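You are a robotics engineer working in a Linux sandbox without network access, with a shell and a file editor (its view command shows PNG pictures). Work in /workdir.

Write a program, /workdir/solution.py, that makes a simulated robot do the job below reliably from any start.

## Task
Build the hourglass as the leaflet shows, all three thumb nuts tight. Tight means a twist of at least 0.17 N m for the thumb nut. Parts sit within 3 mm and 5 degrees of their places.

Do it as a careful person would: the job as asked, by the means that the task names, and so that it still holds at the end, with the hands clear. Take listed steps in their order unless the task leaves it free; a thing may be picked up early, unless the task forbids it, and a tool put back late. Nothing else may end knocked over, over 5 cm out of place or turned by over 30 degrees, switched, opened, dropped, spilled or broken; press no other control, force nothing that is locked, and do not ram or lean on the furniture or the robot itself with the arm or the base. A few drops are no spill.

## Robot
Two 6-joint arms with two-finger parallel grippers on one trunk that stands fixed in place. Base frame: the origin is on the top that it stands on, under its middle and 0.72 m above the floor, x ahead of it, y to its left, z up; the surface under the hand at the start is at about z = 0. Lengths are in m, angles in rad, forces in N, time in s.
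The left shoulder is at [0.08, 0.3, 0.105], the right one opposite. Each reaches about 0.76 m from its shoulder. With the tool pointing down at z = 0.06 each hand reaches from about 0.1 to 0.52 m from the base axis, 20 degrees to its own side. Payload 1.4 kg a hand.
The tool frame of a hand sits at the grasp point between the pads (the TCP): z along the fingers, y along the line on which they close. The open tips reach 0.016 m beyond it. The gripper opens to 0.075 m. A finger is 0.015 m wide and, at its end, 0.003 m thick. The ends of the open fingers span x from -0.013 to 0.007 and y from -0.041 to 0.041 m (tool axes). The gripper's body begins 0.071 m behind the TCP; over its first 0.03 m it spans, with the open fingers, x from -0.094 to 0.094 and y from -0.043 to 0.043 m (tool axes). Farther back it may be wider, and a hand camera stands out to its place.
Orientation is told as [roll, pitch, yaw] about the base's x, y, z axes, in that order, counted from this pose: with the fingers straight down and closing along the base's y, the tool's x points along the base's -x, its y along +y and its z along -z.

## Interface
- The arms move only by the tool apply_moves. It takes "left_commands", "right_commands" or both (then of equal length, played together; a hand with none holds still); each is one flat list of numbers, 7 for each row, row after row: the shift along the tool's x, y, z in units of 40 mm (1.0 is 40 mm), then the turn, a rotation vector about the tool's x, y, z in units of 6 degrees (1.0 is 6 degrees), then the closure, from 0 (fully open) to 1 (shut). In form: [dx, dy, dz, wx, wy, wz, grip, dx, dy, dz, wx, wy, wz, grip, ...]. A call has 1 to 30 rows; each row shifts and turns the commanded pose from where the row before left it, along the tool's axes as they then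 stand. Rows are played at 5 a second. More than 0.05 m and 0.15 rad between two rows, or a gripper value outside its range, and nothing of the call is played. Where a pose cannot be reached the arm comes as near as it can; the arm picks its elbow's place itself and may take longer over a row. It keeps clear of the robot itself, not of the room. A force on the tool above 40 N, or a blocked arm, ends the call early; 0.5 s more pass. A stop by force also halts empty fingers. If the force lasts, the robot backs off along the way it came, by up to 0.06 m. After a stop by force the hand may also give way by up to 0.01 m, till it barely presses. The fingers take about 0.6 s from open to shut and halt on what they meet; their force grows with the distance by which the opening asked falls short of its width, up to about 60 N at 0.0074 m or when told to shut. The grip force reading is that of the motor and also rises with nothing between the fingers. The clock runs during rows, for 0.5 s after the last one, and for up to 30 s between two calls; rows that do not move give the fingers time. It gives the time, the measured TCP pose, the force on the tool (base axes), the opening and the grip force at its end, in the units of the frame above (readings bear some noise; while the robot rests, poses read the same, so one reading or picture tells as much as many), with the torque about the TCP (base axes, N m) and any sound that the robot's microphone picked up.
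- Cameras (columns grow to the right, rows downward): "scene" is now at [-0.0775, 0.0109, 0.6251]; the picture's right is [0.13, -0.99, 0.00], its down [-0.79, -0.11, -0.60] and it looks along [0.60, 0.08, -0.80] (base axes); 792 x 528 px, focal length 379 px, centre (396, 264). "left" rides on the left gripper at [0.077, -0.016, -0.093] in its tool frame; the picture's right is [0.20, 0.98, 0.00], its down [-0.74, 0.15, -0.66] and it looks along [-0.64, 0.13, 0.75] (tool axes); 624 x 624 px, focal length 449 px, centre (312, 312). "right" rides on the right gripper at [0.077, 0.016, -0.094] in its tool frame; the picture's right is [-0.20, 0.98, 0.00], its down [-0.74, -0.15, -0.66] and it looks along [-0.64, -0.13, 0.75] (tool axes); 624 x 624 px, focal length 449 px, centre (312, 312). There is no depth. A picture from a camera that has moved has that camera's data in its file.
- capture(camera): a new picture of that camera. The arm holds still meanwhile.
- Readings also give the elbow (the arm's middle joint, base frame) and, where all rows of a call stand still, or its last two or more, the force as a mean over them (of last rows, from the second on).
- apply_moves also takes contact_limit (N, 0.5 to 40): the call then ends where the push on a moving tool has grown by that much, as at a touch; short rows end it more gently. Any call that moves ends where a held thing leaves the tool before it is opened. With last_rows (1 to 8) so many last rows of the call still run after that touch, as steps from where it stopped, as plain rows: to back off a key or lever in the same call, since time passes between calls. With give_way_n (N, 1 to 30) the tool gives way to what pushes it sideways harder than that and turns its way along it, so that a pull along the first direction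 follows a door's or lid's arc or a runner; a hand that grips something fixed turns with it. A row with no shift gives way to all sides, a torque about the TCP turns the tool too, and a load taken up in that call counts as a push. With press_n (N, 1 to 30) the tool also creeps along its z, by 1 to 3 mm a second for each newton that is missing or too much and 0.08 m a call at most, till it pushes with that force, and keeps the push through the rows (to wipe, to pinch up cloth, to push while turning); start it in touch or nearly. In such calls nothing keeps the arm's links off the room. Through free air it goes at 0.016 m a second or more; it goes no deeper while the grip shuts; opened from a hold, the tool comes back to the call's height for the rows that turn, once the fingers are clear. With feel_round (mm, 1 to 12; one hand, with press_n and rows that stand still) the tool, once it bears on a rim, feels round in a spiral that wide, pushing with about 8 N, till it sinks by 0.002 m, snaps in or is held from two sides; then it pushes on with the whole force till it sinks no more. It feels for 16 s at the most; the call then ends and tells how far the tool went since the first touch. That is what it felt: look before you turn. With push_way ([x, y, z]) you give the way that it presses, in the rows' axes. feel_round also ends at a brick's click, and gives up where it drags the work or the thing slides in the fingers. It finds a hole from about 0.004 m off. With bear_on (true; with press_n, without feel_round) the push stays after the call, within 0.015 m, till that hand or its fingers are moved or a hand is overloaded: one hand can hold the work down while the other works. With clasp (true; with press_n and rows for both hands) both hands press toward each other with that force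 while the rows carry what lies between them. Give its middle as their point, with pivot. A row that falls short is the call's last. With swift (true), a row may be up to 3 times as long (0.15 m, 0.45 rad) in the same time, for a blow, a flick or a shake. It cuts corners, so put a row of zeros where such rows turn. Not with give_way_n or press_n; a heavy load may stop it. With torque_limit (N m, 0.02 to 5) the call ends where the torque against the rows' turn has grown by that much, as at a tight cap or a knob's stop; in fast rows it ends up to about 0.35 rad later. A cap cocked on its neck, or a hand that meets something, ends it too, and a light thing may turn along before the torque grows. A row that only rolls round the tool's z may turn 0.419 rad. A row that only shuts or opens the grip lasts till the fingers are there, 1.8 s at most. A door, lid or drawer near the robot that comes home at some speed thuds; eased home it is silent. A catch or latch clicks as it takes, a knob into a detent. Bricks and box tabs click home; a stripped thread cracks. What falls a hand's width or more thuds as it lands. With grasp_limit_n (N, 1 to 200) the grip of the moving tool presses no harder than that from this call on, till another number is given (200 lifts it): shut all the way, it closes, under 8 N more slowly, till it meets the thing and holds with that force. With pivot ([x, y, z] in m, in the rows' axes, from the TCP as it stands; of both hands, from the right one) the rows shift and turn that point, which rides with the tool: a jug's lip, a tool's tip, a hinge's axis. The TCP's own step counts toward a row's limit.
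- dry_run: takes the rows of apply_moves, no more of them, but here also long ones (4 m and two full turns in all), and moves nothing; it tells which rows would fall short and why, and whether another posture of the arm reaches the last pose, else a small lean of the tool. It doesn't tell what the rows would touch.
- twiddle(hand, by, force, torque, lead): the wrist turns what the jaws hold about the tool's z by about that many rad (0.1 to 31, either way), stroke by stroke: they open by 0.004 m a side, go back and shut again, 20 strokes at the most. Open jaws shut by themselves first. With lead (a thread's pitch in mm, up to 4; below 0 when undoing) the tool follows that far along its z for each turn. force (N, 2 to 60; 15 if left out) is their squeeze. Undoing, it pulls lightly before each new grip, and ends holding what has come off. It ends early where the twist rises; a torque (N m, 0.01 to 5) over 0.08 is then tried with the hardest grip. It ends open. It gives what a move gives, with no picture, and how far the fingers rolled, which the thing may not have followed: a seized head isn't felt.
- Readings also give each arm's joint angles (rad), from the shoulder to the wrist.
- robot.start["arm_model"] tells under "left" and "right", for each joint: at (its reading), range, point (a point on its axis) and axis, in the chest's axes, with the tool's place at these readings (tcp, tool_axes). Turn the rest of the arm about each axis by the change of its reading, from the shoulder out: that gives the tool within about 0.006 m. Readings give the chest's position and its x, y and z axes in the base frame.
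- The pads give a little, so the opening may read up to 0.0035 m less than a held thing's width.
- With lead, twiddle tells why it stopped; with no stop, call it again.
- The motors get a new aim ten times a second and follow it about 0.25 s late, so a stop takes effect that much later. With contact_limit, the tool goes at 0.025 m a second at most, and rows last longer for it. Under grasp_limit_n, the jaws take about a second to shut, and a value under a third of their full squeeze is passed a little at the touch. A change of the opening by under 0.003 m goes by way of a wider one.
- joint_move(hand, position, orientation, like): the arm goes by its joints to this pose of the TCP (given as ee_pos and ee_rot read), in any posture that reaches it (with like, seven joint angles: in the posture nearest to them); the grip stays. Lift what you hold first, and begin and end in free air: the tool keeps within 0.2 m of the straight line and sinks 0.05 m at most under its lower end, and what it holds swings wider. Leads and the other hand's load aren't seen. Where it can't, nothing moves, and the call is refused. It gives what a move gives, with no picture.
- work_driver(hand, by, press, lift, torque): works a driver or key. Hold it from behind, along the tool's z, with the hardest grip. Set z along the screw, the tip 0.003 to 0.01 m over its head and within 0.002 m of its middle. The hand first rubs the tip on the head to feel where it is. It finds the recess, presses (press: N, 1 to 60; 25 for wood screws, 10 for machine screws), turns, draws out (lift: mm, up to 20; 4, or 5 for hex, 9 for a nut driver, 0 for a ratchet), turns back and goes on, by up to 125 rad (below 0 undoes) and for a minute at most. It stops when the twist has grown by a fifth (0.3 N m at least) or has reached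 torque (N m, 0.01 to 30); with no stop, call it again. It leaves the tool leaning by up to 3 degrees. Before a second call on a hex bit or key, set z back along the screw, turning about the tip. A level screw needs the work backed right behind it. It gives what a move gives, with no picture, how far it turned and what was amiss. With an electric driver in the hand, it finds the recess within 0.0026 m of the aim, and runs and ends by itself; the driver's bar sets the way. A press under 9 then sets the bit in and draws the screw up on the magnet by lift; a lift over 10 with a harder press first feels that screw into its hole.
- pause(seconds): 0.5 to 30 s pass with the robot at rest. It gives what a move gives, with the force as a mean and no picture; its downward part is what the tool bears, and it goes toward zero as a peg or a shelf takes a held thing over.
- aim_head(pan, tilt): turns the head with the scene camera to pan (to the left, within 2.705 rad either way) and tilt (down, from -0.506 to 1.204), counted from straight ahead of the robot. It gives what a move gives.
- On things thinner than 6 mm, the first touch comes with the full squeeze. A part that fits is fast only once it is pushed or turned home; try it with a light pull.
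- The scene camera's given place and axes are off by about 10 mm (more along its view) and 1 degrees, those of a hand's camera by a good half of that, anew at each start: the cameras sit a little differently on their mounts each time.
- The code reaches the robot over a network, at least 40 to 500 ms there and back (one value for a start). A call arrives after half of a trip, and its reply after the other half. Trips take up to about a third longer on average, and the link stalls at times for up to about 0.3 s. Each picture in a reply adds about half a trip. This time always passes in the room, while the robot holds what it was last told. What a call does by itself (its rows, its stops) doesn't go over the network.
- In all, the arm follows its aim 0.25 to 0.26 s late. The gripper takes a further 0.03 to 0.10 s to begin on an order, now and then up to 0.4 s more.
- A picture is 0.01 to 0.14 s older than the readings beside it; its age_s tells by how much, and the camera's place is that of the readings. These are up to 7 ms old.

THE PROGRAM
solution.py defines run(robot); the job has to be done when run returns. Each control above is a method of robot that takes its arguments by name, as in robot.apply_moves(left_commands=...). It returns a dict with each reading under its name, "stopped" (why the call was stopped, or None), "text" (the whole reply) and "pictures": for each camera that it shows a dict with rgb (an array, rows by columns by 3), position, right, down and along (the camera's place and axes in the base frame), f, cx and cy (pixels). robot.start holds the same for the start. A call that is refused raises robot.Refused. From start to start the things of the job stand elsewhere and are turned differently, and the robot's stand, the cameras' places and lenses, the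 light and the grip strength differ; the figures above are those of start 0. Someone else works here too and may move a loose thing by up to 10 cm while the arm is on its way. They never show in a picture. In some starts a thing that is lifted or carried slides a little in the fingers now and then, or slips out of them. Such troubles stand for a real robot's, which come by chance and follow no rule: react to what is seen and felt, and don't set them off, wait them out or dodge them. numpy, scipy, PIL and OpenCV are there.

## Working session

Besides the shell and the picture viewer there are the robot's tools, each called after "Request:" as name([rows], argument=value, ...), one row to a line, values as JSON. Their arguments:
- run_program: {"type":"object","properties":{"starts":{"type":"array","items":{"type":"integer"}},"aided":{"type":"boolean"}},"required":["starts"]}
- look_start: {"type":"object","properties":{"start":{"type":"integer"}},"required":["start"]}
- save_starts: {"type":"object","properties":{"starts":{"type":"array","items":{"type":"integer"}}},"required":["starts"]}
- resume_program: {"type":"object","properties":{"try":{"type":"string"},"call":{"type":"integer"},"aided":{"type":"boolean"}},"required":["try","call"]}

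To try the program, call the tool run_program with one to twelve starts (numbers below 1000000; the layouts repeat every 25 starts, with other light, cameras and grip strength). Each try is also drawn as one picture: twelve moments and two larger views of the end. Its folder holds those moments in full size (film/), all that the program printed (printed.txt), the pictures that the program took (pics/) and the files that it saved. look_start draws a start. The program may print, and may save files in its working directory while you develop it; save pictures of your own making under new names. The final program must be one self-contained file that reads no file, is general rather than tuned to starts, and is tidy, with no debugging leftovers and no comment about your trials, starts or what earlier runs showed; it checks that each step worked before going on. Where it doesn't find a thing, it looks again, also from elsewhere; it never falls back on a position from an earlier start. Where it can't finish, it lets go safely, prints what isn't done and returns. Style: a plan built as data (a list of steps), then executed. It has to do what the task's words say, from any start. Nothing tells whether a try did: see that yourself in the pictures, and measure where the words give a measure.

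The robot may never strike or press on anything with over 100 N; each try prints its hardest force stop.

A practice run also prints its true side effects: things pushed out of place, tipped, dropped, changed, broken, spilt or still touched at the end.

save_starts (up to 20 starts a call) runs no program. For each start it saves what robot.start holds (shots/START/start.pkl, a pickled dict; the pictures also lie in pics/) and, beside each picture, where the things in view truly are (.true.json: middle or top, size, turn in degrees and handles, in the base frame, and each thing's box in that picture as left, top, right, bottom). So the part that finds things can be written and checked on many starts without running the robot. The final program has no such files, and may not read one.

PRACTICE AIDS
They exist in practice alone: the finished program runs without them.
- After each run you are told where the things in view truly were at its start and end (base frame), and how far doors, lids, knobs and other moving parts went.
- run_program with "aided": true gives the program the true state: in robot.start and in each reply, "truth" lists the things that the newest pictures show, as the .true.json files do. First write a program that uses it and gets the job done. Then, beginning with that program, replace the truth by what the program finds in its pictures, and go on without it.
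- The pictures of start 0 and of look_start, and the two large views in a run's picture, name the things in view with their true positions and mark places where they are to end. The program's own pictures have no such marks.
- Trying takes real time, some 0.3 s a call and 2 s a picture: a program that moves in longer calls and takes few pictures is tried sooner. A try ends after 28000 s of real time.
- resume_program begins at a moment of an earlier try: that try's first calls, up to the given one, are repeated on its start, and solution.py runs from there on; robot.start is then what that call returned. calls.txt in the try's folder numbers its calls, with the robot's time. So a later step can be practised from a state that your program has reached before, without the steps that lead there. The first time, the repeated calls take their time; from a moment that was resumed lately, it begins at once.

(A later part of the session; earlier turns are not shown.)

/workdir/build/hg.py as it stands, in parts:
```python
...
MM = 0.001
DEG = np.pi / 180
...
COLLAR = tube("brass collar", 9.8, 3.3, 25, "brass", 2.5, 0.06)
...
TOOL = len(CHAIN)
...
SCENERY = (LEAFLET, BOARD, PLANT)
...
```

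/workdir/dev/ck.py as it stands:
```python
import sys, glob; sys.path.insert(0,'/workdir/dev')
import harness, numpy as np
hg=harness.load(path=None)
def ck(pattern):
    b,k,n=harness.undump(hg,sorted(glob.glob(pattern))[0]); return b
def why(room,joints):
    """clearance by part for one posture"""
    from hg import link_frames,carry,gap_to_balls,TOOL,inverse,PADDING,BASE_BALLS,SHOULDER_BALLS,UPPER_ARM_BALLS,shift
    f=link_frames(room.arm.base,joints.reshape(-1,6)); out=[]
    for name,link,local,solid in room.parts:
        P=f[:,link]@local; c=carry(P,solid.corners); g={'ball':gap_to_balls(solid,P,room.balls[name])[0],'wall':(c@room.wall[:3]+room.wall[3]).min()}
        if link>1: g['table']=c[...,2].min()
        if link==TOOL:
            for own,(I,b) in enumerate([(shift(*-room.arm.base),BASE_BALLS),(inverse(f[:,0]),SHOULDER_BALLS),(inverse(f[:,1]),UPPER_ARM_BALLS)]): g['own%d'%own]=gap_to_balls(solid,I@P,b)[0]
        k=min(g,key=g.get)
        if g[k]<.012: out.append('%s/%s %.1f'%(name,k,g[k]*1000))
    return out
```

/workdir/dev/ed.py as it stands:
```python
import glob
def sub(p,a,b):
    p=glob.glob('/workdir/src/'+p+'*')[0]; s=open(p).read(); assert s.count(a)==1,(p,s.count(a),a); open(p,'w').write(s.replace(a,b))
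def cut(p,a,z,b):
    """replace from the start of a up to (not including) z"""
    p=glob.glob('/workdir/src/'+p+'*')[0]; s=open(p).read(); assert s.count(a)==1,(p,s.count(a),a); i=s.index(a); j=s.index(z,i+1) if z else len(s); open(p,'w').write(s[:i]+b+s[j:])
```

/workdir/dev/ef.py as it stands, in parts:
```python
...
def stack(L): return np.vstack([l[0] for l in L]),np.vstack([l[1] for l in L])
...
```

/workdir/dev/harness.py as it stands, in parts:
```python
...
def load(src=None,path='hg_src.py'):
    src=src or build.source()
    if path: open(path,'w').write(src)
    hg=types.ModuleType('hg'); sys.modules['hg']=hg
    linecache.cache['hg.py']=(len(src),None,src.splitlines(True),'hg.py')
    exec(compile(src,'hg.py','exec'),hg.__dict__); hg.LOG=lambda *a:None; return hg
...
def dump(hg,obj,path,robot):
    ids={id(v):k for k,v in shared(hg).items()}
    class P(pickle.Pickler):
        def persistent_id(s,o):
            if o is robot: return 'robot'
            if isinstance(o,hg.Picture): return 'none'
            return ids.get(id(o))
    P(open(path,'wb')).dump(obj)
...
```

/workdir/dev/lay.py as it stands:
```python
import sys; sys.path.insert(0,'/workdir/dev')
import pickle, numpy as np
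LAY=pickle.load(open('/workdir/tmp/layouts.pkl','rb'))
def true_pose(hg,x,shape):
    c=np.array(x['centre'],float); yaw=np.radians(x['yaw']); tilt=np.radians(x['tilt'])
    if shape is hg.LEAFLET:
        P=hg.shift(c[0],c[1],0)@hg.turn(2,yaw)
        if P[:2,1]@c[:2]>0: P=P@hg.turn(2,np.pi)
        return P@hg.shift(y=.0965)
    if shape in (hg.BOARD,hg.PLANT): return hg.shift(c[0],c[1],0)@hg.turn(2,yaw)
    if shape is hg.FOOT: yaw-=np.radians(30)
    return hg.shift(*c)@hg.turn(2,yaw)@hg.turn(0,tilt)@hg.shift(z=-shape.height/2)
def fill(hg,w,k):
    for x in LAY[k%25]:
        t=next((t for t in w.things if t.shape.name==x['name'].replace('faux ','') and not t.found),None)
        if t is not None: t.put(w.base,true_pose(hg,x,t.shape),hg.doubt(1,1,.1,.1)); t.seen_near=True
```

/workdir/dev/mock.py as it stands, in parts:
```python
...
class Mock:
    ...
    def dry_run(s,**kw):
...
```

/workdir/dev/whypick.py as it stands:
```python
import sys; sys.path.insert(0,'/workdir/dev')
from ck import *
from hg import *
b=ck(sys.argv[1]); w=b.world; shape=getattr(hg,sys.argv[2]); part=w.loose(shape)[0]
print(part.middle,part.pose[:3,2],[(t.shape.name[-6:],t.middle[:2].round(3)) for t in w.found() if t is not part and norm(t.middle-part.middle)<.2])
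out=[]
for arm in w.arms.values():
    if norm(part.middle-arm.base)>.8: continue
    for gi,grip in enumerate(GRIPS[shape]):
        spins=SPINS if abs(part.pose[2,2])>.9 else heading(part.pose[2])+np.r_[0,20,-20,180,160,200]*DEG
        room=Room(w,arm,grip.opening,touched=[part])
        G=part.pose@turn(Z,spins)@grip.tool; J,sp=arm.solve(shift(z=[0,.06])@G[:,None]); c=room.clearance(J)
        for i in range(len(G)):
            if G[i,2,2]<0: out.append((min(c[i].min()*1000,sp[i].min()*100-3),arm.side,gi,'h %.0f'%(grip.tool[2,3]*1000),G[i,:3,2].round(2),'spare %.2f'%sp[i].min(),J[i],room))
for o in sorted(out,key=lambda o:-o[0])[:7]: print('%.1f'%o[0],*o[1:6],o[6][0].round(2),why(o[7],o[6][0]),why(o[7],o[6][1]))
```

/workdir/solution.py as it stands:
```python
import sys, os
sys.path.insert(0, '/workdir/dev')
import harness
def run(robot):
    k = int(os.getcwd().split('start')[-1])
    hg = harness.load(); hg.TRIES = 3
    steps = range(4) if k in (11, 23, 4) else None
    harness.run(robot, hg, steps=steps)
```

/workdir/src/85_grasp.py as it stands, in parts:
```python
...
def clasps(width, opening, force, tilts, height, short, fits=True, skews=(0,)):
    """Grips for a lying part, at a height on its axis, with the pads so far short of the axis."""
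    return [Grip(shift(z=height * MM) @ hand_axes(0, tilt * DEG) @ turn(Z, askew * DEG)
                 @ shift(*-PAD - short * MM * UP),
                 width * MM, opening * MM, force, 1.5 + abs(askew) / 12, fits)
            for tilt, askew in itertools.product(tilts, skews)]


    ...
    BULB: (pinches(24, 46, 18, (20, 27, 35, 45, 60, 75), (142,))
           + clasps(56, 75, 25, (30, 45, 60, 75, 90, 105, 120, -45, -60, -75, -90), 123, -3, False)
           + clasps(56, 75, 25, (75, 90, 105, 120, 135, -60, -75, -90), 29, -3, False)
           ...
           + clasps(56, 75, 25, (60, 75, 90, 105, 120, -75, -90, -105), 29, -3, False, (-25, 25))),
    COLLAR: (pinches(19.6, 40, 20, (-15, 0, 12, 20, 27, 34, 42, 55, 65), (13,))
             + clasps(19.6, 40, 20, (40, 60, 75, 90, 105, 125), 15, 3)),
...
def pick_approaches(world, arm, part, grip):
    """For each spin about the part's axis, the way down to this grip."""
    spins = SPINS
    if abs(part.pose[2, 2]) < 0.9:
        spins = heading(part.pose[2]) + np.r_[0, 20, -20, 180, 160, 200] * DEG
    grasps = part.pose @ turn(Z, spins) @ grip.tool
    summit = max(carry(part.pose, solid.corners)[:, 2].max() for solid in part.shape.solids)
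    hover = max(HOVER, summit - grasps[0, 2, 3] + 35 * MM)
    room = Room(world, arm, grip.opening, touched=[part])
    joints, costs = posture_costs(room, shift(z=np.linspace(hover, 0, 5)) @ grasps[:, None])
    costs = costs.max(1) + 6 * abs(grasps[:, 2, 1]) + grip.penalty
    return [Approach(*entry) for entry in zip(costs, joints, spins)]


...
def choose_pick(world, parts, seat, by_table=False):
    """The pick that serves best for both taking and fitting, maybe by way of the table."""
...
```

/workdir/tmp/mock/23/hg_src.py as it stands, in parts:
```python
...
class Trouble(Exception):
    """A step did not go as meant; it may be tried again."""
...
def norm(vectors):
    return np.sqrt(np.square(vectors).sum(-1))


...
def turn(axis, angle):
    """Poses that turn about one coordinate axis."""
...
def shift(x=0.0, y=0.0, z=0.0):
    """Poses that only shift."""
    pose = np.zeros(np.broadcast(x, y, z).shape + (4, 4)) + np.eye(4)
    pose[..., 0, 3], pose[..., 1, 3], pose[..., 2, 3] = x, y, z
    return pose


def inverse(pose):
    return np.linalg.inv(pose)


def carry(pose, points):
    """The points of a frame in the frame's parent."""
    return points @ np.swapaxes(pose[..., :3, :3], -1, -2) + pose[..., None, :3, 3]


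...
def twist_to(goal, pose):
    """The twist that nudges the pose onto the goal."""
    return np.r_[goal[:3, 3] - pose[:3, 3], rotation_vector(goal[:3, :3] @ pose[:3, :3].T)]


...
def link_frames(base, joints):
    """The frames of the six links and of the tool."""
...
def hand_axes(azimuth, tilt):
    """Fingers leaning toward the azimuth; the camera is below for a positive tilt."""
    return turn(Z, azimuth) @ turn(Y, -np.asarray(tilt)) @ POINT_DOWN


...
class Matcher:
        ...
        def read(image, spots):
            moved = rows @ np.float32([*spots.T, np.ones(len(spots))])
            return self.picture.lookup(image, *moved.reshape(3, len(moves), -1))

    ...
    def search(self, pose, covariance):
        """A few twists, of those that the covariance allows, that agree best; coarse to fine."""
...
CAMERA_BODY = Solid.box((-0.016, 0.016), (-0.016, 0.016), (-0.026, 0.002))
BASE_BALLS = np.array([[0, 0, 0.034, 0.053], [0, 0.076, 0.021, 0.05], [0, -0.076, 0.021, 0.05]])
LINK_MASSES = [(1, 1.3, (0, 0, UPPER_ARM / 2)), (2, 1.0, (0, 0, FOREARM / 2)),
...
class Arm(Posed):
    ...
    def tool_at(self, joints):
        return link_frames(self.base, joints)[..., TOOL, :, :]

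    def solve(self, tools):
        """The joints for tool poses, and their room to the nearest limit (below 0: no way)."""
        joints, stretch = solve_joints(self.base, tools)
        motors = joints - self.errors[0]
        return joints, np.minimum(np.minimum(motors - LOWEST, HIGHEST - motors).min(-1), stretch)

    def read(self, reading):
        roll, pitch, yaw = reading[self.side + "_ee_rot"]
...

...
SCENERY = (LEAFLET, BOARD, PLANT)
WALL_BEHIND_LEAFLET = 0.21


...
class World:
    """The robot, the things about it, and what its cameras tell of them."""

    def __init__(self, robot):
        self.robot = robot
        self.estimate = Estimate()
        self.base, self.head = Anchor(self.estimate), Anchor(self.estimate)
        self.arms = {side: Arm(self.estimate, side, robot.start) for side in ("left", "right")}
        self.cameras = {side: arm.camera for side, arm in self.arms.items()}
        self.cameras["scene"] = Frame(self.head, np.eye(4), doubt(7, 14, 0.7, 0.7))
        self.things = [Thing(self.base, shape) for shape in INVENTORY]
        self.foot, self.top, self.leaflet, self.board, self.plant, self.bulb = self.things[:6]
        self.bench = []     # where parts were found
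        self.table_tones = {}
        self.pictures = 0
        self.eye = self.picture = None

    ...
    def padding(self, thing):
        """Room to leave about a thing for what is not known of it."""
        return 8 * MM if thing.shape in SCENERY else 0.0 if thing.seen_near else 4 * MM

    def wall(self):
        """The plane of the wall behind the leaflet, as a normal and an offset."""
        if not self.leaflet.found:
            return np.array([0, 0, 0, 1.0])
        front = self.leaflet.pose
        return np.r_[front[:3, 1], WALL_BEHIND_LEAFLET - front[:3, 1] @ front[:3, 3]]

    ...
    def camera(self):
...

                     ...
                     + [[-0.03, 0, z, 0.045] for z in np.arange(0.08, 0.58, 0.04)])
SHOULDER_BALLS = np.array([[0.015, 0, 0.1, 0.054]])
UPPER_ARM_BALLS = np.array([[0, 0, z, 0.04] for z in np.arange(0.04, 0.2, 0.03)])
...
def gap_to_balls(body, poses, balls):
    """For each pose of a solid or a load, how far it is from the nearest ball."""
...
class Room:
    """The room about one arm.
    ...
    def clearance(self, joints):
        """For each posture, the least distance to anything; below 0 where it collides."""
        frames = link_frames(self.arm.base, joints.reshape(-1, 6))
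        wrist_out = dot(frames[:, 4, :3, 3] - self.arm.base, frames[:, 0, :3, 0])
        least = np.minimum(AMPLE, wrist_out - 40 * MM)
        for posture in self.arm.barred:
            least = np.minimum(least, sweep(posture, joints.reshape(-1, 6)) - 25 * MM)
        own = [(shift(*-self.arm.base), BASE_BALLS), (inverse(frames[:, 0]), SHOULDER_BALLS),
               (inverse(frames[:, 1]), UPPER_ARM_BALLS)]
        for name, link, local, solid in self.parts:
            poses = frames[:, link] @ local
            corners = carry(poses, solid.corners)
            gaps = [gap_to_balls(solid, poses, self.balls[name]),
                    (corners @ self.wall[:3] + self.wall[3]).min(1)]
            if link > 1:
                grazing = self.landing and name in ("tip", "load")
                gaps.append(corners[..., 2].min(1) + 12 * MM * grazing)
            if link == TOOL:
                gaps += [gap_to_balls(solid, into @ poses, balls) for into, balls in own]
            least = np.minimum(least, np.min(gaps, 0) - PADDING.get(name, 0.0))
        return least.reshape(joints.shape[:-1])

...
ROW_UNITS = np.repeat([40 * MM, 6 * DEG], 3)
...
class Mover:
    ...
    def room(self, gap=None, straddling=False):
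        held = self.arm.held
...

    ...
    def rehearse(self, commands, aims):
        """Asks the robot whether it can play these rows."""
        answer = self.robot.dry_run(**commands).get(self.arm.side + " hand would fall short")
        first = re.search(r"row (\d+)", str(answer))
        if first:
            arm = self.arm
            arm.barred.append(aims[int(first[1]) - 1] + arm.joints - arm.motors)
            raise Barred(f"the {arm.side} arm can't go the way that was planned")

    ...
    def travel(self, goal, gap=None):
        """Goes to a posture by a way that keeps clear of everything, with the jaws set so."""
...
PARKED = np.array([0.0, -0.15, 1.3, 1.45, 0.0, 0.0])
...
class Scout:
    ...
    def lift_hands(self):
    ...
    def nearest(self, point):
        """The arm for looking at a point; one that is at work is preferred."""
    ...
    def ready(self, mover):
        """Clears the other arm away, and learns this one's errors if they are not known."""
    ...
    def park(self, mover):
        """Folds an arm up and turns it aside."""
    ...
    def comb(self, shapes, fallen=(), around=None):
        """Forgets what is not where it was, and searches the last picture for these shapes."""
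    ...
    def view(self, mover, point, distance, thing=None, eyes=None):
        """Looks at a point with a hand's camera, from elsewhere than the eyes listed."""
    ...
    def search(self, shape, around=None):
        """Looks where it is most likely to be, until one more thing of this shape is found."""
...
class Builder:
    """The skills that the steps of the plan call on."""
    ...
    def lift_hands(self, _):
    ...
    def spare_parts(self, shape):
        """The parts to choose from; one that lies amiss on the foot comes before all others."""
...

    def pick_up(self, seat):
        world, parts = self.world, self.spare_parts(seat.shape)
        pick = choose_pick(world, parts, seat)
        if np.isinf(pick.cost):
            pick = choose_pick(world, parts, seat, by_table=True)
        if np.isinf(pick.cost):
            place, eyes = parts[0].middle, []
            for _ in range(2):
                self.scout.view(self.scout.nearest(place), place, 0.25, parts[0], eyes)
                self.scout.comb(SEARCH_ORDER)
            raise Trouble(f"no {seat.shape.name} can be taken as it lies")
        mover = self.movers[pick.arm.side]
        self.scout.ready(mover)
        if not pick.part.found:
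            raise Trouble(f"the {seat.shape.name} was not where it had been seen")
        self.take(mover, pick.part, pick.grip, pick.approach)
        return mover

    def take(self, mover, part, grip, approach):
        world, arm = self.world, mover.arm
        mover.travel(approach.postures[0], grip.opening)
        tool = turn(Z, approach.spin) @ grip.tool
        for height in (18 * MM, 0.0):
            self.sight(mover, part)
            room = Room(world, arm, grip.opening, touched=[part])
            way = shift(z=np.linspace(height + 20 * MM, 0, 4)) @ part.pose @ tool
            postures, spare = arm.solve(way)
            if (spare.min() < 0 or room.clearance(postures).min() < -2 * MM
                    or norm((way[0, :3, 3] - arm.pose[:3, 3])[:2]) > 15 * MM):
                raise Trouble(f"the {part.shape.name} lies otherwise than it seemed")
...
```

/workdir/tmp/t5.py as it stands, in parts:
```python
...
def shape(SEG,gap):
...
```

View /workdir/tmp/a.png

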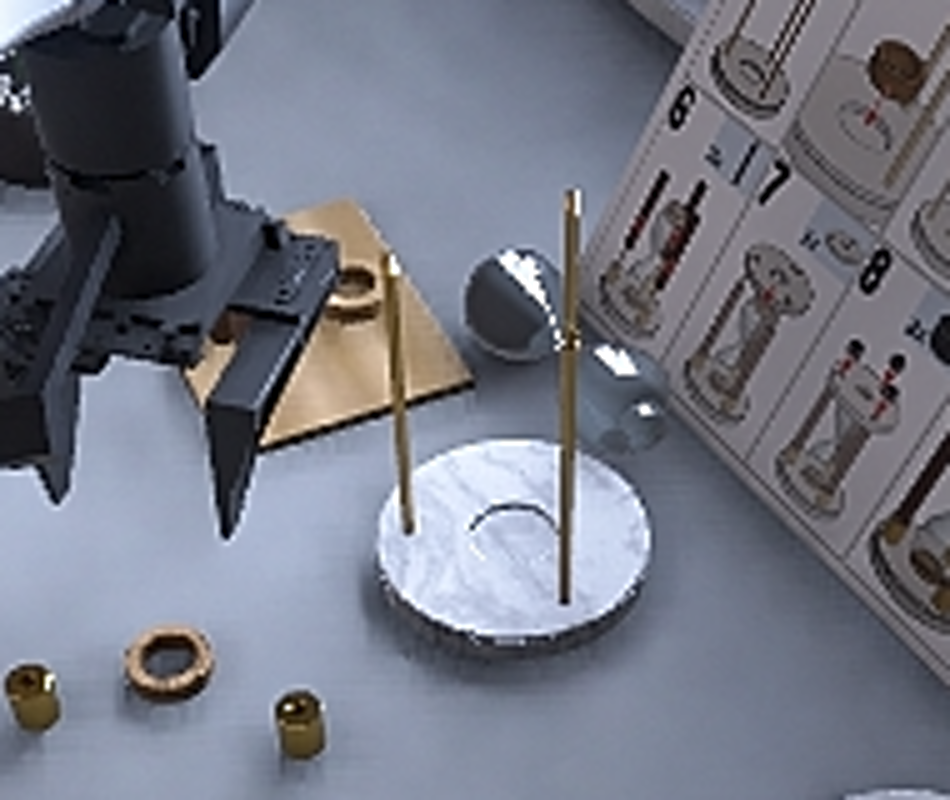

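```bash
cd /workdir; python3 - <<'E'
import sys; sys.path.insert(0,'/workdir/dev')
from ed import *
cut('85','''           + clasps(56, 75, 25, (30, 45''','    COLLAR: (pinches','''           + clasps(56, 70, 25, (30, 45, 60, 75, 90, 105, 120, -45, -60, -75, -90), 123, -3, False)
           + clasps(56, 70, 25, (75, 90, 105, 120, 135, -60, -75, -90), 29, -3, False)
           + [grip for height in (123, 29) for grip in clasps(
               56, 70, 25, (60, 75, 90, 105, 120, -60, -75, -90, -105), height, -3, False, (-22, 22))]),
''')
sub('85','np.r_[0, 20, -20, 180, 160, 200] * DEG','np.r_[-30:31:10, 150:211:10] * DEG')
sub('70','''        return 8 * MM if thing.shape in SCENERY else''','''        return self.scenery_margin if thing.shape in SCENERY else''')
sub('70','''        self.table_tones = {}
''','''        self.scenery_margin = SCENERY_MARGINS[0]
        self.table_tones = {}
''')
sub('70','''WALL_BEHIND_LEAFLET = 0.21
''','''SCENERY_MARGINS = (8 * MM, 0.0)   # as a rule, and where a part can't be taken otherwise
WALL_BEHIND_LEAFLET = 0.21
''')
cut('92','''        pick = choose_pick(world, parts, seat)
''','''            place, eyes = parts[0].middle''','''        for world.scenery_margin, by_table in itertools.product(SCENERY_MARGINS, (False, True)):
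            pick = choose_pick(world, parts, seat, by_table)
            if np.isfinite(pick.cost):
                break
        else:
''')
sub('80','''        own = [(shift(*-self.arm.base), BASE_BALLS), (inverse(frames[:, 0]), SHOULDER_BALLS),
               (inverse(frames[:, 1]), UPPER_ARM_BALLS)]
''','''        read = link_frames(np.zeros(3), joints.reshape(-1, 6) - self.arm.errors[0])
        own = [(into @ read[:, TOOL], balls) for into, balls in (
            (np.eye(4), BASE_BALLS), (inverse(read[:, 0]), SHOULDER_BALLS),
            (inverse(read[:, 1]), UPPER_ARM_BALLS))]
''')
sub('80','''gaps += [gap_to_balls(solid, into @ poses, balls) for into, balls in own]''','''gaps += [gap_to_balls(solid, tools @ local, balls) for tools, balls in own]''')
sub('80','[[0.015, 0, 0.1, 0.054]]','[[0.015, 0, 0.1, 0.052]]')
sub('60','[[0, 0, 0.034, 0.053], [0, 0.076, 0.021, 0.05], [0, -0.076, 0.021, 0.05]]','[[0, 0, 0.034, 0.05], [0, 0.076, 0.021, 0.046], [0, -0.076, 0.021, 0.046]]')
E
python3 dev/whypick.py 'tmp/mock/7/ck/*_7.pkl' COLLAR | cut -c1-200; ls runs/013_start1; ls dev/*.py tmp/*.py | tr '\n' ' '
```

```text
[ 0.022 -0.184  0.013] [-0. -0.  1.] [('mb nut', array([ 0.151, -0.137])), ('mb nut', array([ 0.125, -0.082]))]
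calls.txt
film
film.png
hg_src.py
pics
printed.txt
probe.pkl
solution.py
dev/bias.py dev/build.py dev/ck.py dev/dip.py dev/dips.py dev/draw.py dev/ed.py dev/ef.py dev/harness.py dev/kin.py dev/lagv.py dev/lay.py dev/mock.py dev/mont.py dev/mv.py dev/prof.py dev/st.py dev/sv.py dev/tr.py dev/whypick.py dev/xp.py dev/zoom.py tmp/b1.py tmp/b2.py tmp/b3.py tmp/bf.py tmp/c.py tmp/cal.py tmp/cal2.py tmp/cal3.py tmp/cal4.py tmp/d.py tmp/e1.py tmp/e2.py tmp/e3.py tmp/fing.py tmp/fr.py tmp/g.py tmp/n.py tmp/pl.py tmp/pl2.py tmp/pl3.py tmp/rect.py tmp/sc.py tmp/sc2.py tmp/sc3.py tmp/stub.py tmp/t1.py tmp/t10.py tmp/t11.py tmp/t12.py tmp/t13.py tmp/t2.py tmp/t3.py tmp/t4.py tmp/t5.py tmp/t6.py tmp/t7.py tmp/t8.py tmp/t9.py tmp/tab.py Traceback (most recent call last):
  File "/workdir/dev/whypick.py", line 11, in <module>
    room=Room(w,arm,grip.opening,touched=[part])
  File "hg.py", line 1446, in __init__
    things = {thing: balls_of(thing.shape, thing.pose, world.padding(thing))
                                                       ~~~~~~~~~~~~~^^^^^^^
  File "hg.py", line 1169, in padding
    return self.scenery_margin if thing.shape in SCENERY else 0.0 if thing.seen_near else 4 * MM
           ^^^^^^^^^^^^^^^^^^^
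AttributeError: 'World' object has no attribute 'scenery_margin'
```

```bash
cd /workdir; python3 - <<'E'
import sys; sys.path.insert(0,'/workdir/dev')
from ed import *
cut('92','''    def pick_up(self, seat):''','''        tool = turn(Z, approach.spin) @ grip.tool''','''    def pick_up(self, seat):
        world, parts = self.world, self.spare_parts(seat.shape)
        for margin, by_table in itertools.product((SCENERY_MARGIN, 0.0), (False, True)):
            with world.keeping_from_scenery(margin):
                pick = choose_pick(world, parts, seat, by_table)
                if np.isfinite(pick.cost):
                    mover = self.movers[pick.arm.side]
                    self.take(mover, pick.part, pick.grip, pick.approach)
                    return mover
        place, eyes = parts[0].middle, []
        for _ in range(2):
            self.scout.view(self.scout.nearest(place), place, 0.25, parts[0], eyes)
            self.scout.comb(SEARCH_ORDER)
        raise Trouble(f"no {seat.shape.name} can be taken as it lies")

    def take(self, mover, part, grip, approach):
        world, arm = self.world, mover.arm
        self.scout.ready(mover)
        if not part.found:
            raise Trouble(f"the {part.shape.name} was not where it had been seen")
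        mover.travel(approach.postures[0], grip.opening)
''')
sub('70','''        self.scenery_margin = SCENERY_MARGINS[0]
''','')
sub('70','''SCENERY_MARGINS = (8 * MM, 0.0)   # as a rule, and where a part can't be taken otherwise
''','''SCENERY_MARGIN = 8 * MM
''')
sub('70','''what its cameras tell of them."""

''','''what its cameras tell of them."""

    scenery_margin = SCENERY_MARGIN

''')
sub('70','''    def wall(self):''','''    @contextlib.contextmanager
    def keeping_from_scenery(self, margin):
        self.scenery_margin = margin
        try:
            yield
        finally:
            self.scenery_margin = SCENERY_MARGIN

    def wall(self):''')
E
python3 dev/whypick.py 'tmp/mock/7/ck/*_7.pkl' COLLAR | cut -c1-200; cat tmp/sc3.py | head -40
```

```text
[ 0.022 -0.184  0.013] [-0. -0.  1.] [('mb nut', array([ 0.151, -0.137])), ('mb nut', array([ 0.125, -0.082]))]
-14.7 left 7 h 28 [-0.53 -0.63 -0.57] spare 0.90 [-1.48  0.43  1.94 -0.01  0.62  0.53] ['palm/ball 11.6', 'camera/ball -1.4', 'camera/ball -1.8', 'tip/ball -14.7', 'finger/ball -7.4'] ['palm/ball 9.7'
-14.7 left 6 h 30 [-0.43 -0.51 -0.74] spare 0.93 [-1.53  0.49  1.7   0.36  0.47  0.59] ['link/ball -5.7', 'palm/ball 4.5', 'tip/ball -14.7', 'finger/ball -7.7'] ['link/ball -8.5', 'palm/ball 9.7', 'fi
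-15.4 left 7 h 28 [-0.41 -0.71 -0.57] spare 1.01 [-1.52  0.38  2.03 -0.15  0.46  0.36] ['camera/table -1.2', 'tip/ball -15.4', 'finger/ball -3.2'] ['finger/ball 11.0']
-15.6 left 5 h 30 [-0.1  -0.55 -0.83] spare 0.89 [-1.64  0.5   1.65  0.4   0.06  0.09] ['link/ball -9.6', 'link/ball 2.1', 'palm/ball -2.4', 'camera/ball -6.5', 'tip/ball -15.6', 'finger/ball -5.0'] [
-15.7 left 6 h 30 [-0.33 -0.58 -0.74] spare 0.99 [-1.56  0.45  1.77  0.26  0.35  0.41] ['link/ball 5.8', 'palm/ball 2.6', 'tip/ball -15.7', 'finger/ball -4.6'] ['link/ball 2.1', 'palm/ball 3.6', 'fing
-16.2 left 9 h 25 [-0.32 -0.56 -0.77] spare 0.98 [-1.57  0.47  1.75  0.29  0.33  0.42] ['link/ball 11.5', 'link/ball 0.5', 'palm/ball 4.4', 'tip/ball -16.2', 'finger/ball -6.8', 'tip/table 7.9'] ['lin
-16.9 right 3 h 30 [-0.3   0.17 -0.94] spare 0.30 [ 1.78 -0.75  2.66  0.99 -0.26 -0.81] ['palm/own1 -3.2', 'camera/own1 -8.6', 'camera/own1 -3.9', 'tip/own0 -2.4', 'finger/own0 -2.4', 'tip/own0 9.9', 
import sys,pickle,re,collections,time; sys.path.insert(0,'dev')
from ck import *; from hg import *
hit,free=pickle.load(open('tmp/selfc.pkl','rb'))
b=ck('runs/012_start1/ck/*_2.pkl'); arm=b.world.arms['left']; arm.camera.local=arm.mount
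S=[(h[1],h[2],1) for h in hit]+[(h[0],h[2],0) for h in hit]+[(j,g,0) for j,g in free]
def pre(S):
    out=[]
    for gap in (.044,.075):
        J=np.array([j for j,g,y in S if g==gap]); Y=np.array([y for j,g,y in S if g==gap]); F=link_frames(arm.base,J)
        out.append((Y,[(name,link,solid,F[:,link]@local,inverse(F[:,0])@F[:,link]@local,inverse(F[:,1])@F[:,link]@local) for name,link,local,solid in arm.body(gap)],J,gap))
    return out
def clear(D,p):
    z0,r0,y1,z1,r1,y2,z2,r2,x3,z3,r3,r4,rp,rq,pc,pp=p/1000
    base=np.array([[0,0,z0,r0],[0,y1,z1,r1],[0,-y1,z1,r1],[0,y2,z2,r2],[0,-y2,z2,r2]])+[*arm.base,0]
    pole=np.array([[0,0,.02,rp]]+[[-.03,0,z,rq] for z in np.arange(.08,.58,.04)])
    own0=np.array([[x3,0,z3,r3]]); own1=np.array([[0,0,z,r4] for z in np.arange(.04,.2,.03)]); C=[];Ys=[]
    for Y,parts,J,gap in D:
        c=np.full(len(Y),.05)
        for name,link,solid,P,P0,P1 in parts:
            g=gap_to_balls(solid,P,pole)
            if link==TOOL: g=np.min([g,gap_to_balls(solid,P,base),gap_to_balls(solid,P0,own0),gap_to_balls(solid,P1,own1)],0)
            c=np.minimum(c,g-{'camera':pc,'palm':pp}.get(name,0))
        C.append(c);Ys.append(Y)
    return np.concatenate(C)*1000,np.concatenate(Ys)
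p=np.array([30,55,45,10,40,80,0,25,15,95,55,40,55,45,-8,-8.])
D=pre(S); c,Y=clear(D,p); order=[(j,g) for _,_,J,g in D for j in J]; S2=[(j,g,y) for (j,g),y,cc in zip(order,Y,c) if y or cc<22]; print(len(S2)); D=pre(S2)
def loss(p):
    c,Y=clear(D,p); return np.log1p(np.log1p(np.exp(np.where(Y,c,-c)/2))).sum()
best=loss(p); t=time.time(); rng=np.random.default_rng(0)
while time.time()-t<150:
    q=p+rng.normal(size=len(p))*(rng.random(len(p))<.2)*rng.choice([1.5,4,8]); l=loss(q)
    if l<best: p,best=q,l
c,Y=clear(D,p); print(best,p.round()); print('hit',np.percentile(c[Y==1],[0,10,50,80,90,95,98,100]).round(),'free',np.percentile(c[Y==0],[0,1,5,10]).round())
```

```bash
cd /workdir; cat runs/013_start1/solution.py; python3 - <<'E'
import pickle
d=pickle.load(open('/workdir/runs/013_start1/probe.pkl','rb')); print(len(d)); 
n=0
for x in d:
    s=str(x[-1])
    if 'row' in s and n<3: print(s[:700]); n+=1
E
```

```text
import sys, os, pickle, time
sys.path.insert(0, '/workdir/dev')
import harness, numpy as np
def run(robot):
    k = int(os.getcwd().split('start')[-1])
    hg = harness.load(); from hg import Builder, Room, hand_axes, turn, shift, inverse, twist_to, ROW_UNITS, DEG, Z, PARKED, Anchor
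    b = Builder(robot); b.scout.lift_hands()
    for m in b.movers.values(): b.scout.park(m)
    w = b.world
    for t in w.things: t.local = None
    m = b.movers['left']; arm = m.arm; rng = np.random.default_rng(k); out = []; t0 = time.time()
    while time.time() - t0 < 200:
        gap = rng.choice([0.044, 0.044, 0.075]); room = Room(w, arm, gap, touched=[w.foot])
        N = 200
        az = rng.uniform(-2.3, 0.8, N); r = rng.uniform(0.06, 0.3, N); z = rng.choice([0.015, 0.015, 0.06, 0.13], N)
        T = hand_axes(az + rng.uniform(-np.pi, np.pi, N), rng.uniform(-30, 70, N) * DEG)
        T[:, :3, 3] = arm.base + np.c_[r * np.cos(az), r * np.sin(az), z]
        way = np.c_[np.cos(az), np.sin(az), 0 * az] * (rng.random(N) < .5)[:, None] + [0, 0, 1]
        way = way / np.linalg.norm(way, axis=1)[:, None] * 0.1
        P = np.array([shift(*(way * s).T) @ T for s in np.linspace(1, 0, 22)]).swapaxes(0, 1)
        J, sp = arm.solve(P); ok = sp.min(1) > 0.02
        J = J[ok]
        if not len(J): continue
        c = room.clearance(J[:, [0, -1]])
        for j in J[(c[:, 0] > 0.012) & (c[:, 1] < 0.012)][:3]:
            aims = np.vstack([np.linspace(m.aims, j[0], 9)[1:], j])
            tools = arm.tool_at(np.vstack([m.aims, aims]))
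            rows = [[*twist_to(s, np.eye(4)) / ROW_UNITS, 1 - gap / .075] for s in inverse(tools[:-1]) @ tools[1:]]
            try: text = robot.dry_run(left_commands=np.ravel(rows).tolist())['text']
            except robot.Refused as e: text = 'refused ' + str(e)
            out.append((aims, gap, text))
    pickle.dump(out, open('probe.pkl', 'wb')); print(len(out))
774
every row is in reach
every row is in reach
every row is in reach
```

```bash
cd /workdir; cat > solution.py <<'E'
import sys, os, pickle, time
sys.path.insert(0, '/workdir/dev')
import harness, numpy as np
def run(robot):
    k = int(os.getcwd().split('start')[-1])
    hg = harness.load(); from hg import Builder, Room, hand_axes, turn, shift, inverse, twist_to, ROW_UNITS, DEG, Z, PARKED, Anchor
    b = Builder(robot); b.scout.lift_hands()
    for m in b.movers.values(): b.scout.park(m)
    w = b.world
    for t in w.things: t.local = None
    other = k == 7
    m = b.movers['left']; arm = m.arm; rng = np.random.default_rng(k); out = []; t0 = time.time()
    full = hg.BASE_BALLS.copy(); centre = w.arms['right'].base if other else arm.base
    w.arms['right'].balls = lambda: np.array([[*w.arms['right'].base + [0, 0, z], .05] for z in (.04, .1, .15, .2, .25, .3)])
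    hg.BASE_BALLS = full[:1]
    while time.time() - t0 < 200:
        gap = rng.choice([0.03, 0.044, 0.044]); room = Room(w, arm, gap, touched=[w.foot])
        N = 200
        T = hand_axes(rng.uniform(-np.pi, np.pi, N), rng.uniform(-30, 60, N) * DEG)
        T[:, :3, 3] = centre + np.c_[rng.uniform(-.075, .09, N), rng.uniform(.06, .15, N) * (1 if other else -1), np.full(N, .017)]
        P = np.array([shift(z=s) @ T for s in np.linspace(.084, 0, 22)]).swapaxes(0, 1)
        J, sp = arm.solve(P); ok = sp.min(1) > 0.02
        J = J[ok]
        if not len(J): continue
        c = room.clearance(J[:, [0, 10, -1]])
        for j in J[c.min(1) > 0.0][:3]:
            aims = np.vstack([np.linspace(m.aims, j[0] - [0, .3, 0, 0, 0, 0], 8)[1:], j])
            tools = arm.tool_at(np.vstack([m.aims, aims]))
            rows = [[*twist_to(s, np.eye(4)) / ROW_UNITS, 1 - gap / .075] for s in inverse(tools[:-1]) @ tools[1:]]
            try: r = robot.dry_run(left_commands=np.ravel(rows).tolist()); text = str(r.get('left hand would fall short'))
            except robot.Refused as e: text = 'refused ' + str(e)
            out.append((aims, gap, text))
    pickle.dump(out, open('probe.pkl', 'wb')); print(len(out))
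E
```

```text
(no output)
```

Request:
run_program(starts=[7,9], aided=true)

```text
start 7: the program ran to its end; ended at 230 s after 410 calls; force stops 0; side effects: none; picture: runs/014_start7/film.png
truly, at the start (base frame, m): marble foot middle [0.299, -0.064, 0.092], turned -85.0 degrees; glass bulb middle [0.381, 0.39, 0.027], turned 155.0 degrees; cork ring middle [0.291, 0.056, 0.006], turned 11.0 degrees; cork ring middle [0.144, 0.009, 0.006], turned 118.0 degrees; marble top middle [0.354, -0.367, 0.006], turned 92.0 degrees; brass collar middle [0.324, -0.177, 0.013], turned 154.0 degrees; walnut column middle [0.298, 0.281, 0.067], turned -123.0 degrees; brass collar middle [0.413, -0.097, 0.013], turned 134.0 degrees; walnut column middle [0.266, 0.23, 0.067], turned -123.0 degrees; brass collar middle [0.022, -0.184, 0.013], turned -32.0 degrees; walnut column middle [0.233, 0.18, 0.067], turned -123.0 degrees; thumb nut middle [0.151, -0.137, 0.009], turned -146.0 degrees; thumb nut middle [0.198, -0.066, 0.009], turned -92.0 degrees; thumb nut middle [0.125, -0.082, 0.009], turned -157.0 degrees; parts board middle [0.299, 0.209, 0.012], turned -123.0 degrees; faux plant middle [0.275, 0.421, 0.105], turned -90.0 degrees
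truly, at the end (base frame, m): 
402

start 9: the program ran to its end; ended at 78 s after 641 calls; force stops 0; side effects: none; picture: runs/014_start9/film.png
truly, at the start (base frame, m): marble foot middle [0.422, 0.226, 0.092], turned 144.0 degrees; glass bulb middle [0.634, 0.259, 0.084], turned 55.0 degrees; cork ring middle [0.459, 0.47, 0.006], turned 51.0 degrees; cork ring middle [0.496, 0.056, 0.006], turned -128.0 degrees; marble top middle [0.356, -0.023, 0.006], turned -147.0 degrees; brass collar middle [0.295, 0.326, 0.013], turned -59.0 degrees; walnut column middle [0.635, 0.425, 0.067], turned -124.0 degrees; brass collar middle [0.227, -0.06, 0.013], turned -100.0 degrees; walnut column middle [0.602, 0.375, 0.067], turned -124.0 degrees; brass collar middle [0.47, 0.104, 0.013], turned 23.0 degrees; walnut column middle [0.568, 0.325, 0.067], turned -124.0 degrees; thumb nut middle [0.201, 0.024, 0.009], turned 150.0 degrees; thumb nut middle [0.436, 0.371, 0.009], turned 16.0 degrees; thumb nut middle [0.208, 0.287, 0.009], turned -162.0 degrees; leaflet middle [0.639, -0.026, 0.133], turned -135.0 degrees
truly, at the end (base frame, m): marble foot middle [0.422, 0.226, 0.092], turned 144.0 degrees; glass bulb middle [0.634, 0.259, 0.084], turned 55.0 degrees; cork ring middle [0.459, 0.47, 0.006], turned 51.0 degrees; cork ring middle [0.496, 0.056, 0.006], turned -128.0 degrees; marble top middle [0.356, -0.023, 0.006], turned -147.0 degrees; brass collar middle [0.295, 0.326, 0.013], turned -59.0 degrees; walnut column middle [0.635, 0.425, 0.067], turned -124.0 degrees; brass collar middle [0.227, -0.06, 0.013], turned -100.0 degrees; walnut column middle [0.602, 0.375, 0.067], turned -124.0 degrees; brass collar middle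 [0.47, 0.104, 0.013], turned 23.0 degrees; walnut column middle [0.568, 0.325, 0.067], turned -124.0 degrees; thumb nut middle [0.201, 0.024, 0.009], turned 150.0 degrees; thumb nut middle [0.436, 0.371, 0.009], turned 16.0 degrees; thumb nut middle [0.208, 0.287, 0.009], turned -162.0 degrees
633
```

```bash
cd /workdir; cat > tmp/sc4.py <<'E'
import sys,pickle,re,collections,time; sys.path.insert(0,'dev')
from ck import *; from hg import *
b=ck('runs/012_start1/ck/*_2.pkl'); arm=b.world.arms['left']; arm.camera.local=arm.mount
for k,centre in ((9,np.array([.06,.3,0])),(7,np.array([.06,-.3,0]))):
    d=pickle.load(open('runs/014_start%d/probe.pkl'%k,'rb'))
    print(collections.Counter(re.sub(r'[\d.-]+','#',t)[:110] for _,_,t in d).most_common(4))
    rows=[]
    for aims,gap,t in d:
        m=re.search(r'row (\d+)',t); n=int(m[1]) if m else 99
        if n<=9: continue
        j=aims[min(n,len(aims))-1]; T=arm.tool_at(j)
        P=np.vstack([carry(T@shift(y=s*gap/2),FINGERTIPS[s].corners) for s in (1,-1)])-centre
        tips=carry(T,np.array([[0,s*(gap/2+.002),.014] for s in (1,-1)]))-centre; tips[:,1]=abs(tips[:,1])
        tip=tips[np.argmin(np.maximum(abs(tips[:,0])-.036,tips[:,1]-.1))]
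        rows.append((*tip*1000,n<99))
    R=np.array(rows); print(len(R),R[:,3].mean())
    for y in range(60,150,10):
        print('%4d'%y,*['%6s'%('%d/%d'%(np.median(s[s[:,3]>0,2]) if s[:,3].any() else 0,(s[:,3]==0).sum()) if len(s) else '.') for x in range(-70,90,10) for s in [R[(abs(R[:,0]-x)<5)&(abs(R[:,1]-y)<5)]]])
E
python3 tmp/sc4.py
```

```text
[("row #, #, #, #, #, #, #, #, #, #, #, #, #, # (row #: the arm would meet the robot's body; short by # m and # r", 190), ('None', 159), ("row #, #, #, #, #, #, #, #, #, #, #, #, #, #, # (row #: the arm would meet the robot's body; short by # m and ", 29), ("row #, #, #, #, #, #, #, #, #, #, #, #, # (row #: the arm would meet the robot's body; short by # m and # rad;", 26)]
595 0.7327731092436974
  60      .      .      .      .      .      .      .      .      .      .      .      .      .   56/0   71/0   67/0
  70      .      .      .      .      .      .      .      .      .      .      .   55/0   52/0   67/0   63/1   51/0
  80      .      .   69/0      .   71/0      .      .      .   55/0      .   79/0   51/0   67/0   64/1   52/2   56/0
  90      .   43/1   51/0   57/0   56/0   63/0   67/0   73/0   55/0   75/0   55/0   63/0   67/0   55/2   54/2   39/1
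 100   44/2   47/1   55/0   55/0   57/0   65/0   61/0   59/0   56/0   57/0   60/0   55/0   55/4   55/2   25/2   24/1
 110   23/2   57/2   43/0   55/1   55/0   55/0   55/0   55/0   55/0   55/0   55/0   55/0   55/5   27/4   10/6   39/4
 120    0/3   24/2   38/2   55/0   53/0   56/0   55/0   55/0   56/0   55/0   55/1   43/1   15/3  11/13   26/4   22/4
 130      .    0/4    8/4   36/0   47/0   44/0   56/1   55/1   56/1   39/2   45/3   43/1   36/6    4/4    8/2    0/4
 140    0/1   12/0   29/0   29/0      .      .      .      .   41/1   52/0   35/1   34/3   15/4    0/7    0/3    4/3
[('None', 161), ("row #, #, #, #, #, #, #, #, #, #, #, #, #, #, # (row #: the arm would meet the robot's body; short by # m and ", 77), ("row #, #, #, #, #, #, #, #, #, #, #, #, #, # (row #: the arm would meet the robot's body; short by # m and # r", 65), ("row #, #, #, #, #, #, #, #, #, #, #, #, # (row #: the arm would meet the robot's body; short by # m and # rad;", 29)]
397 0.5944584382871536
  60      .      .      .      .      .      .      .      .      .      .      .      .   59/0   54/0      .      .
  70      .      .      .      .      .      .      .   58/0   58/0   58/0   59/0   58/0   61/0   61/0      .      .
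  80      .      .      .      .   60/0   59/0   59/0   60/0   58/0   58/0   60/0   59/0   56/0   47/1      .   28/0
  90      .      .      .   62/0      .   60/0   60/0   61/0   59/0   60/0   61/0   57/1   54/1   56/1   18/0   30/0
 100      .   54/0   59/0      .   61/0   59/0   61/0   62/0   59/0   61/0   59/1   57/0   52/2   22/6   16/2      .
 110      .   52/0   55/0   60/0   61/0   62/0   60/0   60/0      .   55/0   55/0   49/5   24/6   24/8    0/8    4/3
 120   40/0   31/0   58/0      .   59/0   58/0   60/0   59/0   55/1   54/1  53/10   48/4   10/6   9/15  18/10   18/4
 130      .      .      .   37/0   62/0   50/0   55/0      .   53/0    4/2    0/3   24/8   15/4   3/11   16/4    0/2
 140      .      .      .      .      .      .      .      .    0/2      .      .    7/3    0/5    0/5    0/1      .
```

```bash
cd /workdir; cat > tmp/sc5.py <<'E'
import sys,pickle,re,collections,time; sys.path.insert(0,'dev')
from ck import *; from hg import *
from lay import LAY
from scipy.optimize import minimize
b=ck('runs/012_start1/ck/*_2.pkl'); arm=b.world.arms['left']
S=[]
for k,centre in ((9,np.array([.06,.3,0])),(7,np.array([.06,-.3,0]))):
    for aims,gap,t in pickle.load(open('runs/014_start%d/probe.pkl'%k,'rb')):
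        m=re.search(r'row (\d+)',t); n=int(m[1]) if m else 99
        if n<=9: continue
        for i,y in ([(n-1,1),(n-2,0)] if m else [(len(aims)-1,0)]):
            T=arm.tool_at(aims[i]); T[:3,3]-=centre
            if k==9: T=np.diag([1,-1,1,1])@T
            S.append((T,gap,y,k))
T=np.array([s[0] for s in S]); G=np.array([s[1] for s in S]); Y=np.array([s[2] for s in S]); K=np.array([s[3] for s in S])
def clear(p,use=slice(None)):
    xa,xb,hy,hz,r=p[:5]/1000; gap=G if p[5]>-99 else 0*G+.075
    pts=np.array([[x,s*t,z,s] for z,least,th in list(np.linspace((16,-7,3),(-12,-28,7),5))+list(np.linspace((-12,-28,7),(-56,-90,25),6)) for x in (least,(least+7)/2,7) for t in (0,th) for s in (1,-1)])
    L=pts[None,:,:3]*MM+pts[None,:,3:]*gap[:,None,None]/2*np.array([0,1,0]); P=carry(T,L)
    d=np.stack([np.maximum(P[...,0]-xb,-xa-P[...,0]),P[...,1]-hy,P[...,2]-hz],-1)
    return (norm(np.maximum(d,0))+np.minimum(d.max(-1),0)-r).min(1)*1000
for flag in (0,-100):
  for k in (9,7):
    def loss(p):
        c=clear(np.r_[p,flag])[K==k]; return np.log1p(np.log1p(np.exp(np.where(Y[K==k],c,-c)/1.5))).sum()
    r=minimize(loss,[36,36,105,45,12.],method='Nelder-Mead',options=dict(maxfev=250)); c=clear(np.r_[r.x,flag])[K==k]; y=Y[K==k]
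    print(flag,k,round(r.fun),r.x.round(1),'hit',np.percentile(c[y==1],[5,50,80,90,95,99]).round(),'free',np.percentile(c[y==0],[1,5,10,20]).round())
for k in range(25):
    for x in LAY[k]:
        for by in (.3,-.3):
            d=abs(np.array(x['centre'][:2])-[.06,by]); e=norm(np.maximum(d-[.036,.1],0))-x['size'][0]/2
            if e<.06: print(k,x['name'],(np.array(x['centre'][:2])-[.06,by]).round(3),'%.0f'%(e*1000))
E
python3 tmp/sc5.py
```

```text
0 9 525 [ 66.1  66.9 145.4  77.5 -22.7] hit [-3. -1.  6. 13. 17. 22.] free [-7. -3. -1.  1.]
0 7 290 [103.4  55.5 128.3  69.3 -13.1] hit [-6. -0.  3.  6.  9. 13.] free [-10.  -5.  -3.   0.]
-100 9 470 [ 49.7  52.4 119.8  67.4 -12.1] hit [-4. -1.  4. 12. 17. 23.] free [-4. -2. -0.  0.]
-100 7 203 [ 42.8  28.6 105.2  51.7   5.4] hit [-5. -1.  1.  3.  5.  9.] free [-4. -2. -1.  0.]
0 cork ring [ 0.098 -0.05 ] 42
1 thumb nut [ 0.025 -0.149] 36
2 marble top [ 0.073 -0.185] 27
4 marble top [0.053 0.135] -27
4 thumb nut [ 0.073 -0.158] 56
6 brass collar [ 0.06  -0.149] 44
6 thumb nut [ 0.072 -0.049] 24
7 brass collar [-0.038  0.116] 6
13 brass collar [ 0.073 -0.101] 27
21 cork ring [ 0.108 -0.044] 52
22 marble foot [ 0.112 -0.18 ] 43
24 marble top [0.067 0.159] 1
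```

```bash
cd /workdir; cat > tmp/sc6.py <<'E'
exec(open('tmp/sc5.py').read().split('def clear')[0])
def clear(p):
    hx,hy,hz,r=p[:4]/1000; secs=p[4:].reshape(-1,4)/1000   # z, xlo, xhi, y
    L=np.array([[x,s*y,z] for a,b in zip(secs,secs[1:]) for z,lo,hi,y in np.linspace(a,b,4) for x in (lo,(lo+hi)/2,hi) for s in (1,0,-1)])
    d=abs(carry(T,L))-[hx,hy,hz]
    return (norm(np.maximum(d,0))+np.minimum(d.max(-1),0)-r).min(1)*1000
def loss(p):
    c=clear(p); return np.log1p(np.log1p(np.exp(np.where(Y,c,-c)/1.2))).sum()
p=np.array([36,105,50,5, 16,-7,7,41, -12,-28,7,44, -56,-90,7,50.]); best=loss(p); rng=np.random.default_rng(0); t=time.time()
while time.time()-t<100:
    q=p+rng.normal(size=len(p))*(rng.random(len(p))<.2)*rng.choice([1,3,8]); l=loss(q)
    if l<best: p,best=q,l
c=clear(p); print(best,p.round(1))
for k in (9,7): print(k,'hit',np.percentile(c[(Y==1)&(K==k)],[5,50,80,90,95,99]).round(),'free',np.percentile(c[(Y==0)&(K==k)],[1,5,10,20]).round())
E
python3 tmp/sc6.py
```

```text
695.0993407565015 [ 36.5 102.8  51.8   4.2  15.1  -8.3   7.5  44.2 -12.7 -29.5   6.4  44.2 -59.4 -86.6  11.7  58.8]
9 hit [-4. -1.  4. 13. 19. 25.] free [-5. -2. -0.  0.]
7 hit [-5. -0.  1.  3.  5.  7.] free [-6. -4. -1.  1.]
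```

```bash
cd /workdir; cat > tmp/sc7.py <<'E'
import sys,pickle,re,collections,time,glob; sys.path.insert(0,'dev')
from ck import *; from hg import *
base=np.array([.06,.3,0]); S=[]; why_=collections.Counter()
for f in glob.glob('runs/01[34]_start*/probe.pkl'):
    for aims,gap,t in pickle.load(open(f,'rb')):
        m=re.search(r'row (\d+)',t); n=int(m[1]) if m else 99
        if m: why_[re.search(r'row \d+: ([^;)]*)',t)[1]]+=1
        if n<=9 or 'refused' in t or m and 'body' not in t: continue
        for i,y in ([(n-1,1),(n-2,0)] if m else [(len(aims)-1,0)]): S.append((aims[i],y,gap))
print(why_)
J=np.array([s[0] for s in S]); Y=np.array([s[1] for s in S]); F=link_frames(base,J); T=F[:,TOOL]
INTO=[shift(*-base)@T,shift(-.06,.3,0)@T,inverse(F[:,0])@T,inverse(F[:,1])@T,T]
names='hx hy hz | x0 z0 hx0 hy0 hz0 | x1 z1 hx1 hy1 hz1 | px phx phy | f: z lo hi y x3 | palm z lo hi y | cam x z r'
def points(q):
    secs=q[:12].reshape(-1,4); secs=np.vstack([secs,q[12:16]])
    L=[[x,s*y,z] for a,b,n in zip(secs,secs[1:],(3,4,3)) for z,lo,hi,y in np.linspace(a,b,n) for x in (lo,(lo+hi)/2,hi) for s in (1,0,-1)]
    cx,cz,r=q[16:19]
    return np.array(L+[[cx+a*r,-.016+b*r,cz+c*r] for a in (-1,1) for b in (-1,1) for c in (-1,1)])
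def clear(p,use=slice(None),each=False):
    p=p/1000; L=points(p[16:]); g=[]
    for I,c,h in zip(INTO,([0,0,0],[0,0,0],[p[3],0,p[4]],[p[8],0,p[9]],[p[13],0,0]),(p[:3],p[:3],p[5:8],p[10:13],[p[14],p[15],.6])):
        d=abs(carry(I[use],L)-c)-h; g.append((norm(np.maximum(d,0))+np.minimum(d.max(-1),0)).min(1)*1000-4)
    return np.array(g) if each else np.min(g,0)
p=np.array([36.5,103,52, 10,90,45,40,45, 0,132,35,35,160, -20,45,45, 15,-8,7.5,44, -13,-29,6,44, -59,-87,12,59, -100,-94,8,43, 80,-103,14.])
use=(Y==1)|(clear(p)<25); print(len(Y),use.sum())
def loss(p):
    c=clear(p,use); return np.log1p(np.log1p(np.exp(np.clip(np.where(Y[use],c,-c)/1.5,-50,50)))).sum()
best=loss(p); rng=np.random.default_rng(0); t=time.time(); n=0
while time.time()-t<400:
    q=p+rng.normal(size=len(p))*(rng.random(len(p))<.08)*rng.choice([1.5,4,10]); l=loss(q); n+=1
    if l<best: p,best=q,l
g=clear(p,each=True); c=g.min(0); print(n,best,p.round().tolist())
for z in range(5):
    k=g.argmin(0)==z
    if (k&(Y==1)).any(): print(z,(k&(Y==1)).sum(),'hit',np.percentile(c[(Y==1)&k],[5,50,80,90,95,99]).round(),'free',np.percentile(c[(Y==0)&k],[1,5,10,20]).round())
E
python3 tmp/sc7.py
```

```text
Counter({"the arm would meet the robot's body": 1658, 'the arm would meet the other arm': 5})
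5582 4048
1219 1497.8111661096707 [36.0, 103.0, 53.0, 8.0, 91.0, 44.0, 33.0, 29.0, 2.0, 136.0, 37.0, 18.0, 161.0, -22.0, 36.0, 35.0, 15.0, -9.0, 6.0, 43.0, -14.0, -29.0, 7.0, 44.0, -59.0, -96.0, 5.0, 63.0, -91.0, -92.0, -3.0, 58.0, 79.0, -111.0, 13.0]
0 619 hit [-6. -2.  1.  3.  4.  8.] free [-7. -2. -1.  1.]
1 236 hit [-4. -1.  2.  4.  4.  6.] free [-6. -3. -1.  1.]
2 166 hit [-6. -1.  2.  4.  7.  9.] free [-6. -2. -1.  1.]
3 525 hit [-6. -1.  2.  3.  5.  7.] free [-5. -1.  0.  2.]
4 32 hit [-7.  3. 20. 24. 26. 31.] free [-8. -2.  3. 11.]
```

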